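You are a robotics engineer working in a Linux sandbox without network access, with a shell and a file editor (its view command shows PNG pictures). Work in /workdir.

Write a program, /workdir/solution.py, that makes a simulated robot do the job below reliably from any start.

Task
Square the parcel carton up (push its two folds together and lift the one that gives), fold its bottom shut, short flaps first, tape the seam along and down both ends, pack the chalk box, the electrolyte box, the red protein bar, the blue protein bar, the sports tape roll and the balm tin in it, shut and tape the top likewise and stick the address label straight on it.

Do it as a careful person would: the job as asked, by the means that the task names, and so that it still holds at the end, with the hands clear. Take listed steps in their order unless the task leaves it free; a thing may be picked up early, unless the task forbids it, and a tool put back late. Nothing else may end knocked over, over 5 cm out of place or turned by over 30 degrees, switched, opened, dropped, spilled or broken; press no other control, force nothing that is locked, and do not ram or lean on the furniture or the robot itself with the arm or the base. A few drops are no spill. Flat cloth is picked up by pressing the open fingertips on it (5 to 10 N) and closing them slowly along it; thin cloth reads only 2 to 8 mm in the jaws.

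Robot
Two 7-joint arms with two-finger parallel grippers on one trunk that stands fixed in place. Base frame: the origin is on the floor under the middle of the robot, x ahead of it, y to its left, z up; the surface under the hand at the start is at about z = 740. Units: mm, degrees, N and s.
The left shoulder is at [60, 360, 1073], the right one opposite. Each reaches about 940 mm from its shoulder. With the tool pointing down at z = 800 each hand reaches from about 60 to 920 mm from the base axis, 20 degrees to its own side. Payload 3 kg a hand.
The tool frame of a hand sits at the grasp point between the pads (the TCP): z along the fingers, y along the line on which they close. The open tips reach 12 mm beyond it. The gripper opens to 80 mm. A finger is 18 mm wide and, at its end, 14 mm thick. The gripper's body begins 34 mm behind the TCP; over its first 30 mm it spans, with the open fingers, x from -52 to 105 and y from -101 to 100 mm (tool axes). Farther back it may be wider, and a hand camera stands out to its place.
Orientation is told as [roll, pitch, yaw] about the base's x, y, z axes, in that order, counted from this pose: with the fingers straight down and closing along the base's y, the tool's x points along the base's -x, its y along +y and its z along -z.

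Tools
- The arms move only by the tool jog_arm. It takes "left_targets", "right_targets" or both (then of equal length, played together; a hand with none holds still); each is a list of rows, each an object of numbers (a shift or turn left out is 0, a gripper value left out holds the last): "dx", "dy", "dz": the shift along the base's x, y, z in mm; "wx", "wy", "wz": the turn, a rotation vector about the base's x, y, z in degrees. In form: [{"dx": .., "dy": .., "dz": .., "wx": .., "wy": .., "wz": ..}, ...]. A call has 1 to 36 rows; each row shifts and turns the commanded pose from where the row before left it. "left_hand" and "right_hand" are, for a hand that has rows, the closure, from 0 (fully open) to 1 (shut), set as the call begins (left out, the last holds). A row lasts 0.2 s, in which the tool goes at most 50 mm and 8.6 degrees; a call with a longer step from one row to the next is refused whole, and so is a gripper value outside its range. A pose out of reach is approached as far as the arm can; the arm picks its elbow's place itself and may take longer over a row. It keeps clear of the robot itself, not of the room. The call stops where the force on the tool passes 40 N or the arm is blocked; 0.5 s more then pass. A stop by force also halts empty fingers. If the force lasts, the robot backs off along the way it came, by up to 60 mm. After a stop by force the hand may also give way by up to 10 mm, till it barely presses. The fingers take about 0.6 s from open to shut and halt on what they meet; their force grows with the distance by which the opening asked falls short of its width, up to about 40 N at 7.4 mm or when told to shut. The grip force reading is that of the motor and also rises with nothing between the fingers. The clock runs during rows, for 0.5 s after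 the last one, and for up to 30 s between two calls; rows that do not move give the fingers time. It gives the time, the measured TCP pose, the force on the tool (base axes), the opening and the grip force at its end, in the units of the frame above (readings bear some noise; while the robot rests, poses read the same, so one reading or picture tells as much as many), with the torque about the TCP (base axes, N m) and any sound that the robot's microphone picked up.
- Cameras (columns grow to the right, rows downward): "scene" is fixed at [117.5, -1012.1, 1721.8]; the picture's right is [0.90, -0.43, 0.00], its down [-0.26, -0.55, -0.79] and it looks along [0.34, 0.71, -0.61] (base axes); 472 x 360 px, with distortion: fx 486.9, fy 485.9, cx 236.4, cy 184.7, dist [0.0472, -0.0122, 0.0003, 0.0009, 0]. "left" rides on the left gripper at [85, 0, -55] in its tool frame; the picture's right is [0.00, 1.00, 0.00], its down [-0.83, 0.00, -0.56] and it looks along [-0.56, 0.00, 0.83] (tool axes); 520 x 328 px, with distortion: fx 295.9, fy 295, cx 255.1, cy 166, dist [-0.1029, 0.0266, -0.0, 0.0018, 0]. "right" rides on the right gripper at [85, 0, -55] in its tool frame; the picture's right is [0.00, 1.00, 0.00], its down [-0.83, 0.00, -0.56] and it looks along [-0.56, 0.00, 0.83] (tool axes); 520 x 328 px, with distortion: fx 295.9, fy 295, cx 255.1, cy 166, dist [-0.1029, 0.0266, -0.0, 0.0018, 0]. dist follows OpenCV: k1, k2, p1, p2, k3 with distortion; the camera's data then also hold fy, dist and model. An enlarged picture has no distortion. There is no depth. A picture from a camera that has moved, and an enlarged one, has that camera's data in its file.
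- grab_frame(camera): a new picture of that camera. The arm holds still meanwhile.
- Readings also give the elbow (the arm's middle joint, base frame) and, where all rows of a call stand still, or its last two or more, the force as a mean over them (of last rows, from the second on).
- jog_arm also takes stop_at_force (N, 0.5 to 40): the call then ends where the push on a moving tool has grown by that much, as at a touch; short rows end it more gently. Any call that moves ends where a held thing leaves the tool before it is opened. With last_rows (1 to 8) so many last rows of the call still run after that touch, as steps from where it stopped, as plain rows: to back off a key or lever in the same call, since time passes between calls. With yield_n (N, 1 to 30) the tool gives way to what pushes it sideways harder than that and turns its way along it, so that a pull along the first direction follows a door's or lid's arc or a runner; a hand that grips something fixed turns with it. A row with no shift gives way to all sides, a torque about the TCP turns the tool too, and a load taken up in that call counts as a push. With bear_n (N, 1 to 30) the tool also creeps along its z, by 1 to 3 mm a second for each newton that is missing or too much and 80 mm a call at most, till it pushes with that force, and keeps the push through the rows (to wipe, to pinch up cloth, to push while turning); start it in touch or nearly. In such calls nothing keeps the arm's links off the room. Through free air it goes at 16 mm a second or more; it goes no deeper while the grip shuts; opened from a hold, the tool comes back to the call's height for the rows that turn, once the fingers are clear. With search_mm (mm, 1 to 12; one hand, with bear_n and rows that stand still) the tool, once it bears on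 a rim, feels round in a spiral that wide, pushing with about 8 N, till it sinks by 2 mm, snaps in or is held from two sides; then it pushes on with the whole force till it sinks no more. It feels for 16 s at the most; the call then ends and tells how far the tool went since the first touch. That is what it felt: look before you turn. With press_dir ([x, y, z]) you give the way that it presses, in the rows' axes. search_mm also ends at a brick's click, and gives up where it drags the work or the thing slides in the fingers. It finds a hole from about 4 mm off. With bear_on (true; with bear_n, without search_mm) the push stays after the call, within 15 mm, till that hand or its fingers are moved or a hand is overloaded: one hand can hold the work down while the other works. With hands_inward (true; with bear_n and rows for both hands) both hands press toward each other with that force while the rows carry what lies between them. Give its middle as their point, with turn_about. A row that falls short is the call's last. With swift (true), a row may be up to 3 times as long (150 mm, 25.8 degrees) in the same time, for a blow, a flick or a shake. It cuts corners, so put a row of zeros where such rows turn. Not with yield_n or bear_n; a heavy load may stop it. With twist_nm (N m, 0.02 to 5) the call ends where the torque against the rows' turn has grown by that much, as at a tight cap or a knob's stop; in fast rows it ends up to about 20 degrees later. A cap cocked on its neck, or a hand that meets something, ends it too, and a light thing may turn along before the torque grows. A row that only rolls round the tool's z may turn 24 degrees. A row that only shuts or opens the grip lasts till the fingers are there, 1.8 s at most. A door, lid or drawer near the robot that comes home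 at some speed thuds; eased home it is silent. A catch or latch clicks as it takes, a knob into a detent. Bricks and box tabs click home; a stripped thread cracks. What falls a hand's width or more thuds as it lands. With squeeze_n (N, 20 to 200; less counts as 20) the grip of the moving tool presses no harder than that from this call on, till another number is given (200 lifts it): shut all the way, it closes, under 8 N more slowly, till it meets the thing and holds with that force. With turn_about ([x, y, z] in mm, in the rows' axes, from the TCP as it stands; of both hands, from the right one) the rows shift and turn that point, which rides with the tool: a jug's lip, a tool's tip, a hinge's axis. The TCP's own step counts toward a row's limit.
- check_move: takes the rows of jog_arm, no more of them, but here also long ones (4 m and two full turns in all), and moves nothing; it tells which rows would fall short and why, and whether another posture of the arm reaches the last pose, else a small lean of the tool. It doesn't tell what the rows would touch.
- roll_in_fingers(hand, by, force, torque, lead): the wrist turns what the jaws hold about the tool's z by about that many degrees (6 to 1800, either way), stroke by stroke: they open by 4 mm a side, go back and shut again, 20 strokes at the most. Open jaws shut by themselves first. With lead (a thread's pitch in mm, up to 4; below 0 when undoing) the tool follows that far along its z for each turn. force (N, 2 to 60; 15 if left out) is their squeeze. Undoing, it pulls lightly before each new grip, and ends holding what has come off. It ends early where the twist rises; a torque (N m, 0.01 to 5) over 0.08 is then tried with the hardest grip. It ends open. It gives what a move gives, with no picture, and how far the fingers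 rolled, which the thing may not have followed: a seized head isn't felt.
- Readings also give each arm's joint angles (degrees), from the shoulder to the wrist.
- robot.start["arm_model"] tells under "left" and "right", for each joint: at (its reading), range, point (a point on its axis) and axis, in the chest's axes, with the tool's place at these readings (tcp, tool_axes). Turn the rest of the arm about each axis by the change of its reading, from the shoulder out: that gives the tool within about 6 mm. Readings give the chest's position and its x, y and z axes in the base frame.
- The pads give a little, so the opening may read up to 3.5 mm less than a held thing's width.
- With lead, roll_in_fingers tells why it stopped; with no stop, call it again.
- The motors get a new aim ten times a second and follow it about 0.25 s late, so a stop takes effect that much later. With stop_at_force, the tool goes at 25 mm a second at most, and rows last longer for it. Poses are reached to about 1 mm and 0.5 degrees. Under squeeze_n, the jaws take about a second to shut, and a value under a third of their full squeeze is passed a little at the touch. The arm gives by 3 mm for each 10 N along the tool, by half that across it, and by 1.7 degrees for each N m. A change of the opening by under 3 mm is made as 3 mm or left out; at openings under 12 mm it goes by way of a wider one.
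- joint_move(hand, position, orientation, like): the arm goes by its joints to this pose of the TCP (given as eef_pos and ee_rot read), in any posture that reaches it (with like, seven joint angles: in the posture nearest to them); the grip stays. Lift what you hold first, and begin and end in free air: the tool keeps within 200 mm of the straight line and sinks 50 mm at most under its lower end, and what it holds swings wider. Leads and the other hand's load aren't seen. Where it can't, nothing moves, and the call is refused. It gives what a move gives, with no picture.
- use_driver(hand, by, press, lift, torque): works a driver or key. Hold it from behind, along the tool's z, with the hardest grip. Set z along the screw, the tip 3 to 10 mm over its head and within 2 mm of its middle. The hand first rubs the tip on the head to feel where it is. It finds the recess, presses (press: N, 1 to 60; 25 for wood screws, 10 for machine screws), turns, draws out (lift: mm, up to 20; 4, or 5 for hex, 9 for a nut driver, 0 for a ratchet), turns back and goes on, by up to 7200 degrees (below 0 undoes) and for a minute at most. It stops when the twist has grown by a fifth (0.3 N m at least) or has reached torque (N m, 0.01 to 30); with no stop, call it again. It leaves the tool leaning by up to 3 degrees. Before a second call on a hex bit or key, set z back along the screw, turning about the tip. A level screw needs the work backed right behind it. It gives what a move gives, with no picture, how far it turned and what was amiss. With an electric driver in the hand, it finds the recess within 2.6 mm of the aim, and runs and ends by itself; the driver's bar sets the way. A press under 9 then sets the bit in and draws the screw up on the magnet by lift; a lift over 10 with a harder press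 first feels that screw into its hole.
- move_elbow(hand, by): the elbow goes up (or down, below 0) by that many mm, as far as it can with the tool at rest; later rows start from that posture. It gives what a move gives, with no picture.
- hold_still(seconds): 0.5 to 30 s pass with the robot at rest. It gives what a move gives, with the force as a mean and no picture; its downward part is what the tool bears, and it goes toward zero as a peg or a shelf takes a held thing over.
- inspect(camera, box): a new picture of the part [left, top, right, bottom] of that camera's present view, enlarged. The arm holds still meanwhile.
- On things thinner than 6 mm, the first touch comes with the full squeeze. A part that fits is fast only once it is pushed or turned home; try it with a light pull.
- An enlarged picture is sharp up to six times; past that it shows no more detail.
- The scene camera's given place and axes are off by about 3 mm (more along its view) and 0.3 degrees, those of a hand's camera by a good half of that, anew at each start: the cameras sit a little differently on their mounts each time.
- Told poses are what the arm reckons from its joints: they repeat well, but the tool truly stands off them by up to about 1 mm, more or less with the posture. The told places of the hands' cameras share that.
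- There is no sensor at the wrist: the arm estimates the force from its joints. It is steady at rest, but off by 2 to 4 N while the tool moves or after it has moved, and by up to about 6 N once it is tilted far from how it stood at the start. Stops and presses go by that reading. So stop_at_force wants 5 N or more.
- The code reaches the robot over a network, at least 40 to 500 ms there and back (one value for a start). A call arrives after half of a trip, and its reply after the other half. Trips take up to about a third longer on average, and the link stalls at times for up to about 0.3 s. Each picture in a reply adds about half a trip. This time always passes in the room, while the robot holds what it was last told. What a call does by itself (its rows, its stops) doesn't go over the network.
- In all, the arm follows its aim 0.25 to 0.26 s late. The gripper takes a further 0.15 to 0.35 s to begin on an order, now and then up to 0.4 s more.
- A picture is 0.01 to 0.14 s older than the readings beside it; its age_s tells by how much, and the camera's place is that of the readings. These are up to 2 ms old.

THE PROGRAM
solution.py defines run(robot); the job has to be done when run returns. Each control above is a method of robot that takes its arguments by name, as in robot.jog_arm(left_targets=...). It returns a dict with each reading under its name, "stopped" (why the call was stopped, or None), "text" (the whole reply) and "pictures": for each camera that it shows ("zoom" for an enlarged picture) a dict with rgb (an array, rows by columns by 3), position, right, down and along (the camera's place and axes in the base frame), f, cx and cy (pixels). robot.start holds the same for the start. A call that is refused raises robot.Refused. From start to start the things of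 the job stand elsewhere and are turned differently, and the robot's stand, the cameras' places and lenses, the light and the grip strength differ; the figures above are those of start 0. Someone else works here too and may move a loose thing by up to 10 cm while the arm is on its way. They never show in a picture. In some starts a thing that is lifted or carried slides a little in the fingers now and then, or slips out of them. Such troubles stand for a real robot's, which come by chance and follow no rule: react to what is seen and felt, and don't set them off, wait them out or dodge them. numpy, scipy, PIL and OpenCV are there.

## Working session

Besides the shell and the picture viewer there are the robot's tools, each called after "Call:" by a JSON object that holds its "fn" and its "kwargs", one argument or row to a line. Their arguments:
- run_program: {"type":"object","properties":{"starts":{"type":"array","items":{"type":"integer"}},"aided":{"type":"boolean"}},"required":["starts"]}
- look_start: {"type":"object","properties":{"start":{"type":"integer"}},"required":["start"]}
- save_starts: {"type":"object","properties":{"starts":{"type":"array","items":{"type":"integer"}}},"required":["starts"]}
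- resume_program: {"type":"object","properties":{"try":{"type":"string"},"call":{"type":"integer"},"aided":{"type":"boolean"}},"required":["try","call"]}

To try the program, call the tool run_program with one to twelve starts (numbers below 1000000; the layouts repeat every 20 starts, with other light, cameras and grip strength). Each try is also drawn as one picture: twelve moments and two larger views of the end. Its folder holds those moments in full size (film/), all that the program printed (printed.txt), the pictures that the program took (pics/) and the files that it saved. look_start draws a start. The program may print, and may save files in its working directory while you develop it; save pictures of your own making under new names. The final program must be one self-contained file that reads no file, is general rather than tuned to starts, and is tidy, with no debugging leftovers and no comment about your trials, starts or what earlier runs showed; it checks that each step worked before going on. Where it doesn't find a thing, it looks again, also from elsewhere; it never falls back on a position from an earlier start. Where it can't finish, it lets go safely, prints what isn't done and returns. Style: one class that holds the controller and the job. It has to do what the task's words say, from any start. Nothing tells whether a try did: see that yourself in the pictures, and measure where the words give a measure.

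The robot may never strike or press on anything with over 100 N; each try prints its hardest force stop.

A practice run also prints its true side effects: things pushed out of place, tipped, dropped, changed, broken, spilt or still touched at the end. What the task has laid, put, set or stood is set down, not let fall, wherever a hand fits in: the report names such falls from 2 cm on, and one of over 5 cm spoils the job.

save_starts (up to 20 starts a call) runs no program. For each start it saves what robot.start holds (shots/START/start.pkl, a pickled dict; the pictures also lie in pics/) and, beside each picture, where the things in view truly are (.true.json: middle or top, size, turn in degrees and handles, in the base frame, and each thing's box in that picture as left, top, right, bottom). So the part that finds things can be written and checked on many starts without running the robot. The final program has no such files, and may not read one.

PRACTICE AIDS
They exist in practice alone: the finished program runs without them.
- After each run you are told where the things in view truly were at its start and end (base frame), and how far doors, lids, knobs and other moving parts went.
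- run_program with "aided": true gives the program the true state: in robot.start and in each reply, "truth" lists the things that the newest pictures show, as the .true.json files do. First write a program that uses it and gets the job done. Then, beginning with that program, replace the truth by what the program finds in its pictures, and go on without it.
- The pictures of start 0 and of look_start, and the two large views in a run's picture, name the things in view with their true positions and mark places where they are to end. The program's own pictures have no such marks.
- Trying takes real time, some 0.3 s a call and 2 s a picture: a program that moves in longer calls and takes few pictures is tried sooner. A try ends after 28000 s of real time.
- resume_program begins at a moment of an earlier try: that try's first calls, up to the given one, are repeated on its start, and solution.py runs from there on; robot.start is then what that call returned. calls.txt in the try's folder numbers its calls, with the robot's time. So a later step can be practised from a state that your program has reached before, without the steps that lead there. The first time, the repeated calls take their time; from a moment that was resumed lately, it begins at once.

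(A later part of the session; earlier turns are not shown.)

```bash
cd /workdir && ls && ls src dev && wc -l src/* && cat src/a_head.py src/b_arm.py
```

```text
dev
pics
runs
shots
solution.py
src
start0
dev:
base.py
col.py
dbg.py
e1.py
e_label.py
k1.py
k2.py
k3.py
k5.py
k6.py
k7.py
k8.py
kin.py
kk.py
last.sh
lay.py
mk.sh
mont.py
ortho.py

src:
a_head.py
b_arm.py
d_job.py
  110 src/a_head.py
   73 src/b_arm.py
  477 src/d_job.py
  660 total
"""Erects, packs, tapes and labels a parcel carton with two arms."""
import cv2
import numpy as np
from scipy.optimize import least_squares
from scipy.spatial.transform import Rotation

HANDS = ("left", "right")
X, Y, Z = np.eye(3)
DOWN = np.diag([-1.0, 1.0, -1.0])   # tool axes at roll = pitch = yaw = 0
TABLE = 740.0
CAMERA = np.array([85.0, 0, -55])   # in the tool's axes


class Trouble(Exception):
    """A step did not work."""


def vec(*a):
    return np.array(a, float)


def unit(v):
    return np.asarray(v, float) / np.linalg.norm(v)


def sin(deg):
    return np.sin(np.radians(deg))


def cos(deg):
    return np.cos(np.radians(deg))


def level(deg):
    """The horizontal direction with this heading."""
    return vec(cos(deg), sin(deg), 0)


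def heading(v):
    return float(np.degrees(np.arctan2(v[1], v[0])))


def wrap(deg, period=360):
    return (deg + period / 2) % period - period / 2


def rot(axis, deg):
    return Rotation.from_rotvec(unit(axis) * deg, degrees=True).as_matrix()


def frame(z, y):
    """Axes with this z, and y as near to the given one as may be."""
    z = unit(z)
    y = unit(y - z * (y @ z))
    return np.column_stack([np.cross(y, z), y, z])


def lean(toward, deg, camera_behind=True):
    """Fingers down, tips leaning toward a direction, jaws closing level; the camera ahead or behind."""
    y = np.cross(Z, toward)
    return frame(toward * sin(deg) - Z * cos(deg), y if camera_behind else -y)


def viewpoint(target, toward, slant, distance):
    """The hand's pose in which its camera looks at a target, slanting so many degrees from plumb toward a direction."""
    tool = lean(toward, slant - 34)
    return target - (toward * sin(slant) - Z * cos(slant)) * distance - tool @ CAMERA, tool


def touching(spot, outward, tool):
    """The pose in which the foremost corner of the shut fingers lies on a spot of a face."""
    corner = vec(9, 14, 12) * np.clip(-tool.T @ outward / 0.15, -1, 1)
    return spot - tool @ vec(corner[0], corner[1], 12), tool


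def between(a, b, step, turn):
    """How many steps lead from pose a to pose b."""
    angle = np.degrees(Rotation.from_matrix(b[1] @ a[1].T).magnitude())
    return max(1, int(np.ceil(np.linalg.norm(b[0] - a[0]) / step)), int(np.ceil(angle / turn)))


def blend(a, b, n):
    """n poses that lead evenly from a to b."""
    turn = Rotation.from_matrix(b[1] @ a[1].T).as_rotvec()
    return [(a[0] + (b[0] - a[0]) * k, Rotation.from_rotvec(turn * k).as_matrix() @ a[1])
            for k in np.arange(1, n + 1) / n]


def shifted(pose, by):
    return pose[0] + by, pose[1]



GUN_GRIP = vec(-45, -17.5, 0)       # in the gun's axes: x toward the roller, y toward the blade's side, z up
GUN_ROLLER = vec(141.5, -50.5, 0)
GUN_TOOL = rot(Y, -24) @ np.diag([1.0, -1.0, -1.0])
GUN_BALLS = np.array([[141, -50, 0, 30], [35, 8, 0, 62], [-140, -17, 0, 22]])
HAND_BALLS = np.array([[0, 0, 0, 15], [0, 75, -68, 40], [0, -75, -68, 40], [92, 0, -65, 22], [0, 0, -130, 55],
                       [0, 0, -220, 75]])
BRACE_POSTURE = (-30, 42, 65, 105, -3, 68, -116)
TAPE_POSTURE = (-86, 58, 98, 131, -112, 16, 70)
FAR_AWAY = np.full((1, 3), 1e4)

ITEMS = {   # length, width, height; side of the carton, height of the pile below, and how far outward of the grip
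    "chalk box": (70, 50, 34, 1, 4, 9),
    "electrolyte box": (82, 46, 26, -1, 4, 2),
    "red protein bar": (90, 32, 19, -1, 30, -1),
    "blue protein bar": (90, 32, 19, -1, 49, -1),
    "sports tape roll": (52, 52, 25, 1, 38, 0),
    "balm tin": (52, 52, 22, 1, 63, 0)}

class Arm:
    """Kinematics of one arm, for many postures at once; used to choose grasps and postures."""

    def __init__(self, model, chest):
        self.at = np.radians(model["at"])
        self.low, self.high = np.radians(model["range"]).T
        self.points = np.array(model["point"]) + chest
        self.axes = np.array([unit(a) for a in model["axis"]])
        self.tcp = np.array(model["tcp"]) + chest
        self.tool = Rotation.from_matrix(np.array(model["tool_axes"]).T).as_matrix()

    def forward(self, q):
        R, shift = np.tile(np.eye(3), (len(q), 1, 1)), np.zeros((len(q), 3))
        points, axes = [], []
        for k in range(7):
            points.append(R @ self.points[k] + shift)
            axes.append(R @ self.axes[k])
            turn = Rotation.from_rotvec(np.outer(q[:, k] - self.at[k], self.axes[k])).as_matrix()
            shift = shift + np.einsum("nij,nj->ni", R, self.points[k] - turn @ self.points[k])
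            R = R @ turn
        return R @ self.tcp + shift, R @ self.tool, np.stack(points, 1), np.stack(axes, 1)

    def outline(self, q):
        """Points about 55 mm under the arm's skin, from the base to the hand."""
        tcp, R, points, axes = self.forward(q)
        back, across = R[:, :, 2], R[:, :, 1]
        knots = [points[:, 0] - 300 * Z, points[:, 0], points[:, 3], points[:, 4] + 40 * axes[:, 5], tcp - 240 * back,
                 tcp - 70 * back, tcp - 70 * back + 55 * across, tcp - 70 * back - 55 * across]
        return np.stack([a + (b - a) * k for a, b in zip(knots, knots[1:]) for k in (0.25, 0.5, 0.75, 1)], 1)

    def solve(self, pose, q, rounds, other):
        """Postures near q for the pose, and the room they leave to the joint limits and to both arms."""
        for k in range(rounds + 1):
            tcp, R, points, axes = self.forward(q)
            miss = np.hstack([(pose[0] - tcp) / 300,
                              Rotation.from_matrix(pose[1] @ R.transpose(0, 2, 1)).as_rotvec()])
            if k == rounds:
                break
            J = np.concatenate([np.cross(axes, tcp[:, None] - points) / 300, axes], 2).transpose(0, 2, 1)
            inverse = J.transpose(0, 2, 1) @ np.linalg.inv(J @ J.transpose(0, 2, 1) + 1e-3 * np.eye(6))
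            dq = (inverse @ miss[..., None])[..., 0]
            if k < rounds - 3:
                away = np.exp((self.low - q) / 0.3) - np.exp((q - self.high) / 0.3)
                dq += 0.1 * ((np.eye(7) - inverse @ J) @ away[..., None])[..., 0]
            dq *= np.minimum(1, 0.4 / np.maximum(1e-9, abs(dq).max(1)))[:, None]
            q = np.clip(q + dq, self.low, self.high)
        room = np.degrees(np.minimum(q - self.low, self.high - q)).min(1)
        room -= np.maximum(0, 300 * np.linalg.norm(miss, axis=1) - 2)
        own = self.outline(q)
        apart = np.linalg.norm(own[:, 8:, None] - other, axis=3).min((1, 2))
        folded = np.linalg.norm(own[:, 11:, None] - own[:, None, :4], axis=3).min((1, 2))
        elbow_up = points[:, 3, 2] - points[:, 0, 2]
        return q, np.min([room, (apart - 120) / 2, (folded - 120) / 2, elbow_up / 2], axis=0)

    def plan(self, path, near, other, keep=False):
        """The room that the best posture leaves along a path, and that posture at its first pose.

        With keep, only postures of the same kind as near are tried.
        """
        seeds = np.random.default_rng(0).uniform(0.6 * self.low, 0.6 * self.high, (24, 7))
        seeds[:, :3] = seeds[:, :3] * 0.6 + vec(0, 0.5, 0)
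        if keep:
            seeds = near + 0.2 * seeds[:8]
        first, room = self.solve(path[0], np.vstack([near, seeds]), 30, other)
        q = first
        for a, b in zip(path, path[1:]):
            for pose in blend(a, b, between(a, b, 80, 20)):
                q, now = self.solve(pose, q, 6, other)
                room = np.minimum(room, now)
        best = np.argmax(np.minimum(room, 35) - 2 * abs(first - near)[:, :5].sum(1) - 20 * (first[:, 1] < -0.8))
        return room[best], first[best]
```

```bash
cd /workdir && cat src/d_job.py
```

```text
class Packer:
    """Drives the robot through the job."""

    def __init__(self, robot):
        self.robot = robot
        self.last = robot.start
        chest = np.array(self.last["chest position"], float)
        self.arms = {h: Arm(self.last["arm_model"][h], chest) for h in HANDS}
        self.aim = {h: self.pose(h) for h in HANDS}
        self.load = {h: np.zeros((0, 4)) for h in HANDS}
        self.centre, self.height, self.back = vec(520, -20, TABLE), 275, 1e4

    # ---- moving ----

    def pose(self, hand):
        turn = Rotation.from_euler("xyz", self.last[hand + "_ee_rot"], degrees=True)
        return np.array(self.last[hand + "_eef_pos"], float), turn.as_matrix() @ DOWN

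    def force(self, hand):
        return np.array(self.last[hand + "_wrist_force"], float)

    def opening(self, hand):
        return float(self.last[hand + "_opening"])

    def joints(self, hand):
        return np.radians(self.last[hand + "_joint angles"])

    def move(self, step=45, turn=8, jaws=None, may_stop=False, **options):
        """Takes the hands through lists of poses together; jaws gives openings in mm. Tells if it was stopped."""
        ways = {h: options.pop(h) for h in HANDS if h in options}
        ways = {h: way if isinstance(way, list) else [way] for h, way in ways.items()}
        paths = {h: [self.aim[h]] for h in ways}
        for k in range(max(map(len, ways.values()))):
            goals = {h: way[min(k, len(way) - 1)] for h, way in ways.items()}
            n = max(between(paths[h][-1], goals[h], step, turn) for h in ways)
            for h in ways:
                paths[h] += blend(paths[h][-1], goals[h], n)
        for h, opening in (jaws or {}).items():
            options[h + "_hand"] = float(np.clip(1 - opening / 80, 0, 1))
        for k in range(0, len(next(iter(paths.values()))) - 1, 36):
            for h, path in paths.items():
                options[h + "_targets"] = [self.row(a, b) for a, b in zip(path[k:k + 36], path[k + 1:k + 37])]
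            self.last = self.robot.jog_arm(**options)
            short = [line for line in self.last["text"].splitlines() if "out of reach" in line or "would meet" in line]
            why = self.last["stopped"] or "".join(short)
            if why:
                self.aim.update({h: self.pose(h) for h in ways})
                if may_stop:
                    return why
                raise Trouble(why)
        self.aim.update({h: path[-1] for h, path in paths.items()})
        return None

    @staticmethod
    def row(a, b):
        turn = Rotation.from_matrix(b[1] @ a[1].T).as_rotvec(degrees=True)
        return dict(zip(("dx", "dy", "dz", "wx", "wy", "wz"), map(float, np.r_[b[0] - a[0], turn])))

    def nudge(self, hand, by, **options):
        return self.move(**{hand: shifted(self.aim[hand], by)}, **options)

    def set_jaws(self, hand, opening, **options):
        """Opens or shuts the jaws, waits for them and gives their opening."""
        self.move(**{hand: [self.aim[hand]] * 4}, jaws={hand: opening}, **options)
        return self.opening(hand)

    def wait(self, seconds):
        for part in np.diff(np.linspace(0, seconds, int(np.ceil(seconds / 30)) + 1)):
            self.last = self.robot.hold_still(seconds=float(part))

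    def plan(self, hand, path, like=None):
        other = HANDS[hand == "left"]
        near = self.joints(hand) if like is None else np.radians(like)
        return self.arms[hand].plan(path, near, self.arms[other].outline(self.joints(other)[None])[0], like is not None)

    def clearance(self, hand, q):
        """How far the hand and its load keep, in each posture, from the things in the room and the other arm."""
        arm, other = self.arms[hand], HANDS[hand == "left"]
        tcp, R = arm.forward(q)[:2]
        balls = np.vstack([HAND_BALLS, self.load[hand]])
        centres = tcp[:, None] + np.einsum("nij,kj->nki", R, balls[:, :3])
        x, y, z = np.moveaxis(centres, 2, 0)
        carton = np.maximum(np.hypot(x - self.centre[0], y - self.centre[1]) - 170, z - TABLE - self.height)
        limbs = np.vstack([self.arms[other].outline(self.joints(other)[None])[0], arm.outline(q[:1])[0, :4]])
        arms = np.linalg.norm(centres[:, :, None] - limbs, axis=3).min(2) - 65
        return (np.min([z - 820, carton, np.maximum(self.back - x, z - 1010), arms], axis=0) - balls[:, 3]).min(1)

    def detour(self, hand, start, goal):
        """Postures that lead from start to goal, with a bulge where the even way would graze something."""
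        arm, rng = self.arms[hand], np.random.default_rng(0)
        wanted = min(30, *self.clearance(hand, np.array([start, goal]))) - 5

        def spare(bulges):
            vias = [np.clip(start + (goal - start) * k + bulges, arm.low + 0.1, arm.high - 0.1) for k in (0.2, 0.8)]
            stops = [start + 0 * bulges, *vias, goal + 0 * bulges]
            q = np.concatenate([np.linspace(a, b, n) for a, b, n in zip(stops, stops[1:], (5, 12, 5))])
            return self.clearance(hand, q.reshape(-1, 7)).reshape(len(q), -1).min(0), np.stack(vias, 1)

        best = np.zeros((1, 7))
        if spare(best)[0][0] > wanted:
            return [goal]
        for spread in (0.3, 0.2, 0.1):
            bulges = np.vstack([best, best + rng.normal(0, spread, (80, 7))])
            room, vias = spare(bulges)
            k = np.argmax(np.minimum(room, wanted) - 15 * np.linalg.norm(bulges, axis=1))
            best = bulges[k:k + 1]
        if room[k] < wanted - 10: self.trace("swing%d" % room[k])
        return [*vias[k], goal]

    def swing(self, hand, path, like=None):
        """Goes through free air to the first pose of a path, in a posture that suits the whole path."""
        for posture in self.detour(hand, self.joints(hand), self.plan(hand, path, like)[1]):
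            self.turn_joints(hand, posture)
        self.move(**{hand: path[0]})

    def turn_joints(self, hand, goal, halvings=3):
        """Moves the joints evenly to a posture; a way that the robot finds too curved is taken in parts."""
        tcp, R = self.arms[hand].forward(goal[None])[:2]
        try:
            self.last = self.robot.joint_move(
                hand=hand, position=tcp[0].tolist(), like=np.degrees(goal).tolist(),
                orientation=Rotation.from_matrix(R[0] @ DOWN).as_euler("xyz", degrees=True).tolist())
        except self.robot.Refused as why:
            self.trace("refused " + str(why)[:70])
            if not halvings:
                raise Trouble(str(why))
            self.turn_joints(hand, (self.joints(hand) + goal) / 2, halvings - 1)
            return self.turn_joints(hand, goal, halvings - 1)
        self.aim[hand] = self.pose(hand)
        if self.last["stopped"]:
            raise Trouble(self.last["stopped"])

    def park(self, hand):
        side = 1 if hand == "left" else -1
        self.swing(hand, [(vec(430, 500 * side, 1130), DOWN)], like=[-20, -5, 0, 125, 0, 55, -20])

    # ---- erecting the carton ----

    def open_tube(self, fold, e, offset):
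        """Pushes the folds together, lifts the right one and holds the tube open till the creases keep some set.

        fold is the middle of the left fold, e points to the right one, which is met offset mm from its middle.
        """
        n = np.cross(Z, e)

        def slide(angle):
            return 180 * (1 - cos(min(angle, 75)))

        def left(angle, press):
            tilt = np.interp(angle, [42, 60, 75, 88], [0, 12, 29, 39])
            clear = np.interp(angle, [12, 30, 75, 88], [1.2, 4, 4, 14])
            under = max(0, clear + 18 * sin(tilt) - 5) * cos(angle) / sin(angle)
            along = slide(angle) + under - 12 * sin(tilt) - 9 * cos(tilt) + press
            return fold + e * along + n * offset / 3 + Z * (clear + 12 * cos(tilt) + 9 * sin(tilt)), lean(e, tilt)

        def right(angle, press, slid):
            edge = fold + e * (slid + 240 + 170 * cos(angle)) + n * offset + Z * (170 * sin(angle) + 1.5)
            return edge + e * (9 - press) + Z * 8, lean(-e, 0)

        beside = left(2, -7), right(2, -7, 0)
        inside = shifted(beside[0], e * 22 + Z * 13), shifted(beside[1], -e * 22 + Z * 17)
        self.move(left=shifted(inside[0], Z * 170), right=shifted(inside[1], Z * 170), jaws=dict(left=64, right=6))
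        self.move(left=shifted(inside[0], Z * 20), right=shifted(inside[1], Z * 20))
        self.move(left=[inside[0], shifted(inside[0], -e * 22), beside[0]],
                  right=[inside[1], shifted(inside[1], e * 22), beside[1]], step=4)
        self.move(left=left(2, 13), right=right(2, 13, 0), step=3)
        angles = np.r_[3, 4, 5, 6, 8, 10, 12, np.linspace(15, 75, 20), 78, 81]
        presses = np.interp(angles, [6, 12, 25, 45], [13, 6, 3, 1.5])
        self.move(left=[left(a, p) for a, p in zip(angles, presses)],
                  right=[right(a, p, slide(a)) for a, p in zip(angles, presses)])
        self.trace("open")
        self.wait(22)
        self.move(left=left(75, 0), right=right(75, 0, slide(75)))
        self.move(right=[right(a, (a - 75) / 2, slide(75)) for a in np.linspace(70, 40, 7)], step=12)
        self.nudge("left", -e * 25, step=6)
        self.move(left=(self.aim["left"][0] - e * 25 + Z * 260, lean(e, 0)), right=shifted(self.aim["right"], Z * 160))
        return fold + e * slide(75)

    def stand_up(self, middle, e, half, goal, seam):
        """Pinches the upper long flap of the lying carton and turns it up, so that the carton stands at goal.

        middle is the centre of the walls, e runs along them to the right, and half is how far the carton reaches
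        beyond its middle, away from the robot.
        """
        n, rise = np.cross(Z, e), middle[2] - TABLE
        swivel = wrap(seam - heading(-e))
        grip = middle + e * 35 - n * 112 + Z * (rise - 1.75)

        def path(skew, side):
            tool = frame(rot(Z, skew) @ n, Z * side)
            before = grip - tool[:, 2] * 65
            poses = [(before + Z * 150, tool), (before, tool), (grip, tool)]
            for k in np.linspace(0, 1, 13):
                turn = rot(Z, swivel * k * k) @ rot(-e, 90 * k)
                height = 70 + half * sin(90 * k) + rise * cos(90 * k)
                centre = (middle + (goal - middle) * k) * vec(1, 1, 0) + Z * (TABLE + height)
                poses.append((centre + turn @ (grip - middle), turn @ tool))
            return poses + [shifted(poses[-1], -Z * 62)]

        ways = [(h, path(skew, side)) for h, skew, side in
                (("left", 0, 1), ("left", -15, 1), ("left", 0, -1), ("right", 15, 1), ("right", 0, -1))]
        hand, way = max(ways, key=lambda w: self.plan(*w)[0])
        self.set_jaws(hand, 80)
        self.swing(hand, way)
        self.move(**{hand: way[1]})
        self.move(**{hand: way[2]}, step=20)
        self.set_jaws(hand, 0)
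        self.trace(hand + " pinched")
        self.move(**{hand: way[3:]}, step=20, turn=5)
        self.trace("turned")
        self.nudge(hand, -Z * 8, step=3)
        self.set_jaws(hand, 40)
        self.nudge(hand, Z * 50, step=25)
        self.nudge(hand, Z * 50, may_stop=True)
        self.trace("stands")

    def true_up(self, centre, s, slant, goal, seam):
        """Pinches both short flaps of the standing tube and shears it past square, so that it ends square at goal."""
        turn = wrap(seam - heading(s))

        def pinch(hand, angle, share):
            side = 1 if hand == "left" else -1
            along = rot(Z, turn * share) @ s
            outward = side * rot(Z, angle - 90) @ along
            middle = centre + (goal - centre) * share
            return middle + side * 120 * along + 1.5 * outward + Z * 252, frame(-Z, side * outward)

        for h in HANDS:
            self.set_jaws(h, 70)
            self.swing(h, [shifted(pinch(h, slant, 0), Z * 80), pinch(h, slant, 0), pinch(h, 133, 1)])
        self.move(**{h: pinch(h, slant, 0) for h in HANDS}, step=15)
        self.move(**{h: [self.aim[h]] * 4 for h in HANDS}, jaws=dict(left=0, right=0))
        self.trace("pinched")
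        self.move(**{h: [pinch(h, a, k) for a, k in np.linspace((slant, 0), (133, 1), 24)] for h in HANDS}, step=10)
        self.trace("th134")
        self.wait(27)
        self.move(**{h: [pinch(h, a, 1) for a in np.linspace(133, 87, 12)] for h in HANDS}, step=10)
        self.trace("th87")
        self.move(**{h: [self.aim[h]] * 4 for h in HANDS}, jaws=dict(left=40, right=40))
        self.move(**{h: shifted(self.aim[h], Z * 80) for h in HANDS})
        self.trace("square")

    # ---- folding ----

    @staticmethod
    def on_flap(hinge, inward, angle, radius, tool, gap=0):
        """The pose in which the fingertips touch a flap, folded by this angle, at a radius from its hinge."""
        outer = Z * sin(angle) - inward * cos(angle)
        spot = hinge + radius * (Z * cos(angle) + inward * sin(angle)) + (2 + gap) * outer
        return touching(spot, outer, tool)

    def fold_short(self, centre, s, top, seconds):
        """Bends both short flaps in at once, well past level, and holds them there till they keep their set."""
        far = np.cross(s, Z)
        inward = dict(left=-s, right=s)

        def pose(hand, angle, gap=0):
            z = inward[hand] * sin(42) - Z * cos(42)
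            hinge = centre - inward[hand] * 121.5 + far * 22 + Z * (top - 6)
            radius = np.interp(angle, [0, 70, 135], [70, 58, 42])
            return self.on_flap(hinge, inward[hand], angle, radius, frame(z, np.cross(z, -far)), gap)

        angles = np.linspace(0, 125, 22)
        for h in HANDS:
            self.set_jaws(h, 0)
            self.swing(h, [shifted(pose(h, 0, 70), Z * 100)] + [pose(h, a) for a in angles[::7]])
        self.move(**{h: [pose(h, 0, 70), pose(h, 0, 20)] for h in HANDS})
        self.move(**{h: [pose(h, a) for a in angles] for h in HANDS}, step=15)
        self.trace("short")
        self.wait(seconds)
        self.move(**{h: shifted(self.aim[h], Z * 170 - inward[h] * 80) for h in HANDS}, step=25)
        self.trace("shortoff")

    @staticmethod
    def astride(centre, s, top, height):
        """The left hand's pose over both long flaps, near the left end of the seam."""
        return centre + s * 85 + Z * (top + 14.7 + height), lean(-s, 25)

    def fold_long(self, centre, s, top):
        """Holds the short flaps down, creases each long flap by its end and leaves the left hand holding all shut."""
        far = np.cross(s, Z)

        def hold(height):
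            return centre + Z * (top + 7.5 + height), lean(-far, 24, False)

        def pinch(side, angle, out=0):
            turn = rot(s, -angle * side)
            return centre + far * 87 * side + Z * (top - 2) - s * (98 + out) + turn @ Z * 68, turn @ lean(s, 70, False)

        def crease(side, start, end):
            self.move(right=[pinch(side, angle) for angle in np.linspace(start, end, 8)[1:]], step=15)

        def take(side):
            self.move(right=pinch(side, 0, 50), jaws=dict(right=44))
            self.move(right=pinch(side, 0), step=20)
            if not 1 < self.set_jaws("right", 0) < 8:
                raise Trouble("the long flap is not in the fingers")

        def let_go(side, angle):
            self.set_jaws("right", 30)
            self.move(right=pinch(side, angle, 55), step=15)

        self.set_jaws("left", 80)
        self.swing("left", [hold(130), hold(0), self.astride(centre, s, top, 130), self.astride(centre, s, top, 0)])
        self.swing("right", [shifted(pinch(-1, 0, 90), Z * 40), pinch(-1, 0), pinch(-1, 68), pinch(1, 0), pinch(1, 68)])
        take(-1)
        self.move(left=hold(45))
        self.move(left=hold(0), step=8)
        self.trace("hold")
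        crease(-1, 0, 40)
        self.trace("f40")
        self.move(left=[shifted(hold(60), s * 10 + far * 15), shifted(hold(130), s * 60 + far * 20),
                        self.astride(centre, s, top, 130)])
        crease(-1, 40, 68)
        self.wait(15)
        crease(-1, 68, 40)
        let_go(-1, 40)
        self.trace("f1")
        take(1)
        crease(1, 0, 68)
        self.wait(5)
        crease(1, 68, 45)
        self.move(left=self.astride(centre, s, top, 75))
        self.move(left=self.astride(centre, s, top, 44), step=8)
        self.trace("f2")
        let_go(1, 45)
        self.move(left=self.astride(centre, s, top, 0), step=6, jaws=dict(left=66))
        self.move(left=self.astride(centre, s, top, -7), step=3)
        self.nudge("right", Z * 100 - s * 60)
        self.trace("shut")

    # ---- taping ----

    def take_gun(self, centre, yaw):
        """Lifts the tape gun by its handle, which comes to rest against the back of the hand."""
        axes = rot(Z, yaw)
        grip = centre + axes @ GUN_GRIP, axes @ GUN_TOOL
        self.set_jaws("right", 56)
        self.swing("right", [shifted(grip, Z * 120), grip, shifted(grip, Z * 150)])
        self.move(right=shifted(grip, Z * 35))
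        self.move(right=grip, step=10)
        self.set_jaws("right", 0)
        self.trace("gripped", "right")
        self.nudge("right", Z * 30, step=5)
        self.nudge("right", Z * 120, step=20)
        self.load["right"] = np.c_[(GUN_BALLS[:, :3] - GUN_GRIP) @ GUN_TOOL, GUN_BALLS[:, 3]]
        self.trace("lifted", "right")
        return grip, np.degrees(self.joints("right"))

    def tape(self, centre, s, top):
        """Rolls the gun up the right end, along the seam and down the left end, and cuts the tape there."""
        far = np.cross(s, Z)
        axes, roller = GUN_TOOL.T, GUN_TOOL.T @ (GUN_ROLLER - GUN_GRIP)

        def gun(along, height, slant):
            u, v = s * sin(slant) - Z * cos(slant), -s * cos(slant) - Z * sin(slant)
            tool = np.column_stack([u, v, np.cross(u, v)]) @ axes.T
            return centre + s * along + Z * (top + height) - tool @ roller, tool

        def brace(height):
            return centre + far * 76 + s * 60 + Z * (top + 15 + height), lean(-far, 36)

        def roll(step, *stations):
            """Moves the roller on straight lines through (along, height, slant) stations."""
            poses = []
            for station in stations:
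                n = int(np.ceil(max(abs(vec(*station) - at) / (step, step, 3)))) or 1
                poses += [gun(*p) for p in np.linspace(at, station, n + 1)[1:]]
                at[:] = station
            self.move(right=poses)

        wall = 123.3 + 12
        at = vec(-wall - 40, 60, 12)
        self.swing("right", [gun(*at), gun(-wall, -48, 12), gun(-wall, 12, 12), gun(0, 12, 0), gun(wall, 12, -48),
                             gun(wall, -48, -50), gun(wall + 10, -48, -30)], TAPE_POSTURE)
        roll(30, (-wall - 40, -48, 12), (-wall - 10, -48, 12))
        roll(3, (-wall + 6, -48, 12))
        self.trace("wall")
        roll(6, (-wall + 6, -12, 12))
        self.trace("up")
        roll(4, (-wall + 5, 0, 12), (-wall + 6, 9, 12), (-wall + 12, 12, 12), (-wall + 22, 10, 12))
        roll(12, (-20, 10, 5))
        self.trace("top")
        self.move(left=shifted(self.astride(centre, s, top, 70), s * 40))
        self.swing("left", [shifted(brace(70), s * 30), brace(0)], BRACE_POSTURE)
        self.move(left=brace(15))
        self.move(left=brace(-8), step=4)
        self.trace("brace")
        roll(10, (wall - 14, 10, -46))
        self.trace("end")
        roll(4, (wall - 7, 9, -48), (wall - 2, 4, -50), (wall - 4, -5, -50), (wall - 6, -15, -50))
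        self.trace("corner")
        roll(6, (wall - 6, -48, -50))
        self.trace("down")
        roll(4, (wall - 5, -48, -40), (wall - 3, -48, -34))
        self.trace("cut")
        roll(10, (wall + 30, -48, -34))
        roll(20, (wall + 30, 90, -25))
        self.trace("off")
        self.move(left=shifted(brace(70), s * 30))
        self.park("left")

    def return_gun(self, grip, posture):
        """Sets the gun down where it was taken."""
        self.swing("right", [shifted(grip, Z * 140), grip], posture)
        self.move(right=shifted(grip, Z * 25), step=25)
        self.move(right=shifted(grip, -Z * 2), step=3, stop_at_force=12, may_stop=True)
        self.trace("laid", "right")
        self.set_jaws("right", 56)
        self.load["right"] = np.zeros((0, 4))
        self.nudge("right", Z * 30, step=10)
        self.nudge("right", Z * 100)
        self.trace("left", "right")

    # ---- turning over ----

    def tip_over(self, centre, s, goal, seam):
        """Clamps the carton by its end walls and lays it on its side, with the open end toward the robot."""
        far, swivel = np.cross(s, Z), wrap(seam - heading(s))

        def clamp(hand, share, gap, lift=0):
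            """The right hand's open fingers turn the carton; a corner of the left hand's shut ones is the pivot."""
            along, turn = rot(Z, swivel * share) @ s, rot(Z, swivel * share) @ rot(s, 90 * share)
            middle = centre + (goal - centre) * share + Z * (136.5 * cos(90 * share) + 88.5 * sin(90 * share) + lift)
            axle = middle + turn @ (Z * 5 - far * 42)
            if hand == "left":
                return touching(axle + along * (123.3 + gap), along, rot(s, 42) @ lean(rot(Z, -7) @ -s, 48, False))
            return axle - along * (123.3 + 13.3 + gap), turn @ rot(s, -42) @ lean(s, 81, False)

        ways = {h: [clamp(h, k, -6, 12) for k in np.linspace(0, 1, 16)] for h in HANDS}
        for h, opening in zip(HANDS, (0, 50)):
            self.set_jaws(h, opening)
            self.swing(h, [clamp(h, 0, 50, 90)] + ways[h][::5])
        self.move(**{h: [clamp(h, 0, 50), clamp(h, 0, 15)] for h in HANDS}, step=25)
        self.move(**{h: clamp(h, 0, -6) for h in HANDS}, step=3)
        self.trace("clamped")
        self.move(**ways, step=15, turn=5)
        self.trace("tipped")
        self.move(**{h: clamp(h, 1, -6) for h in HANDS}, step=3)
        self.trace("down")
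        self.move(**{h: clamp(h, 1, 15) for h in HANDS}, step=4)
        self.move(**{h: clamp(h, 1, 60, 120) for h in HANDS}, step=25)
        self.trace("lies")


    # ---- packing ----

    def pack(self, name, place, yaw, centre, s):
        """Takes an item by its narrow sides and sets it down on its pile in the carton."""
        length, width, height, side, floor, offset = ITEMS[name]
        far, hold = np.cross(s, Z), max(height - 4, 17)
        tool = lean(far * side, 12)
        inside = centre + far * side * 38 + Z * (floor + hold + 4), tool
        above = inside[0] + Z * (TABLE + 235 - inside[0][2]), tool

        def grasp(toward):
            return place * vec(1, 1, 0) - toward * offset + Z * (TABLE + hold), lean(toward, 12)

        grasps = [grasp(level(yaw + turn)) for turn in ((0, 180) if length > width else range(0, 360, 45))]
        grip = max(grasps, key=lambda g: self.plan("left", [shifted(g, Z * 120), g])[0])
        self.set_jaws("left", min(80, width + 28))
        self.swing("left", [shifted(grip, Z * 120), grip])
        self.move(left=shifted(grip, Z * 35))
        self.move(left=grip, step=10)
        self.move(left=[grip] * 7, jaws=dict(left=0), squeeze_n=20)
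        self.trace("held", "left")
        self.nudge("left", Z * 120, step=20)
        self.load["left"] = np.array([[0, 0, 5, length / 2]])
        self.swing("left", [above, inside])
        self.load["left"] = np.zeros((0, 4))
        self.trace("above", "left")
        why = self.move(left=inside, step=8, stop_at_force=10, may_stop=True)
        self.trace("in %s" % why, "left")
        self.set_jaws("left", min(80, width + 16))
        self.move(left=above, step=15)
        self.trace("out", "left")
```

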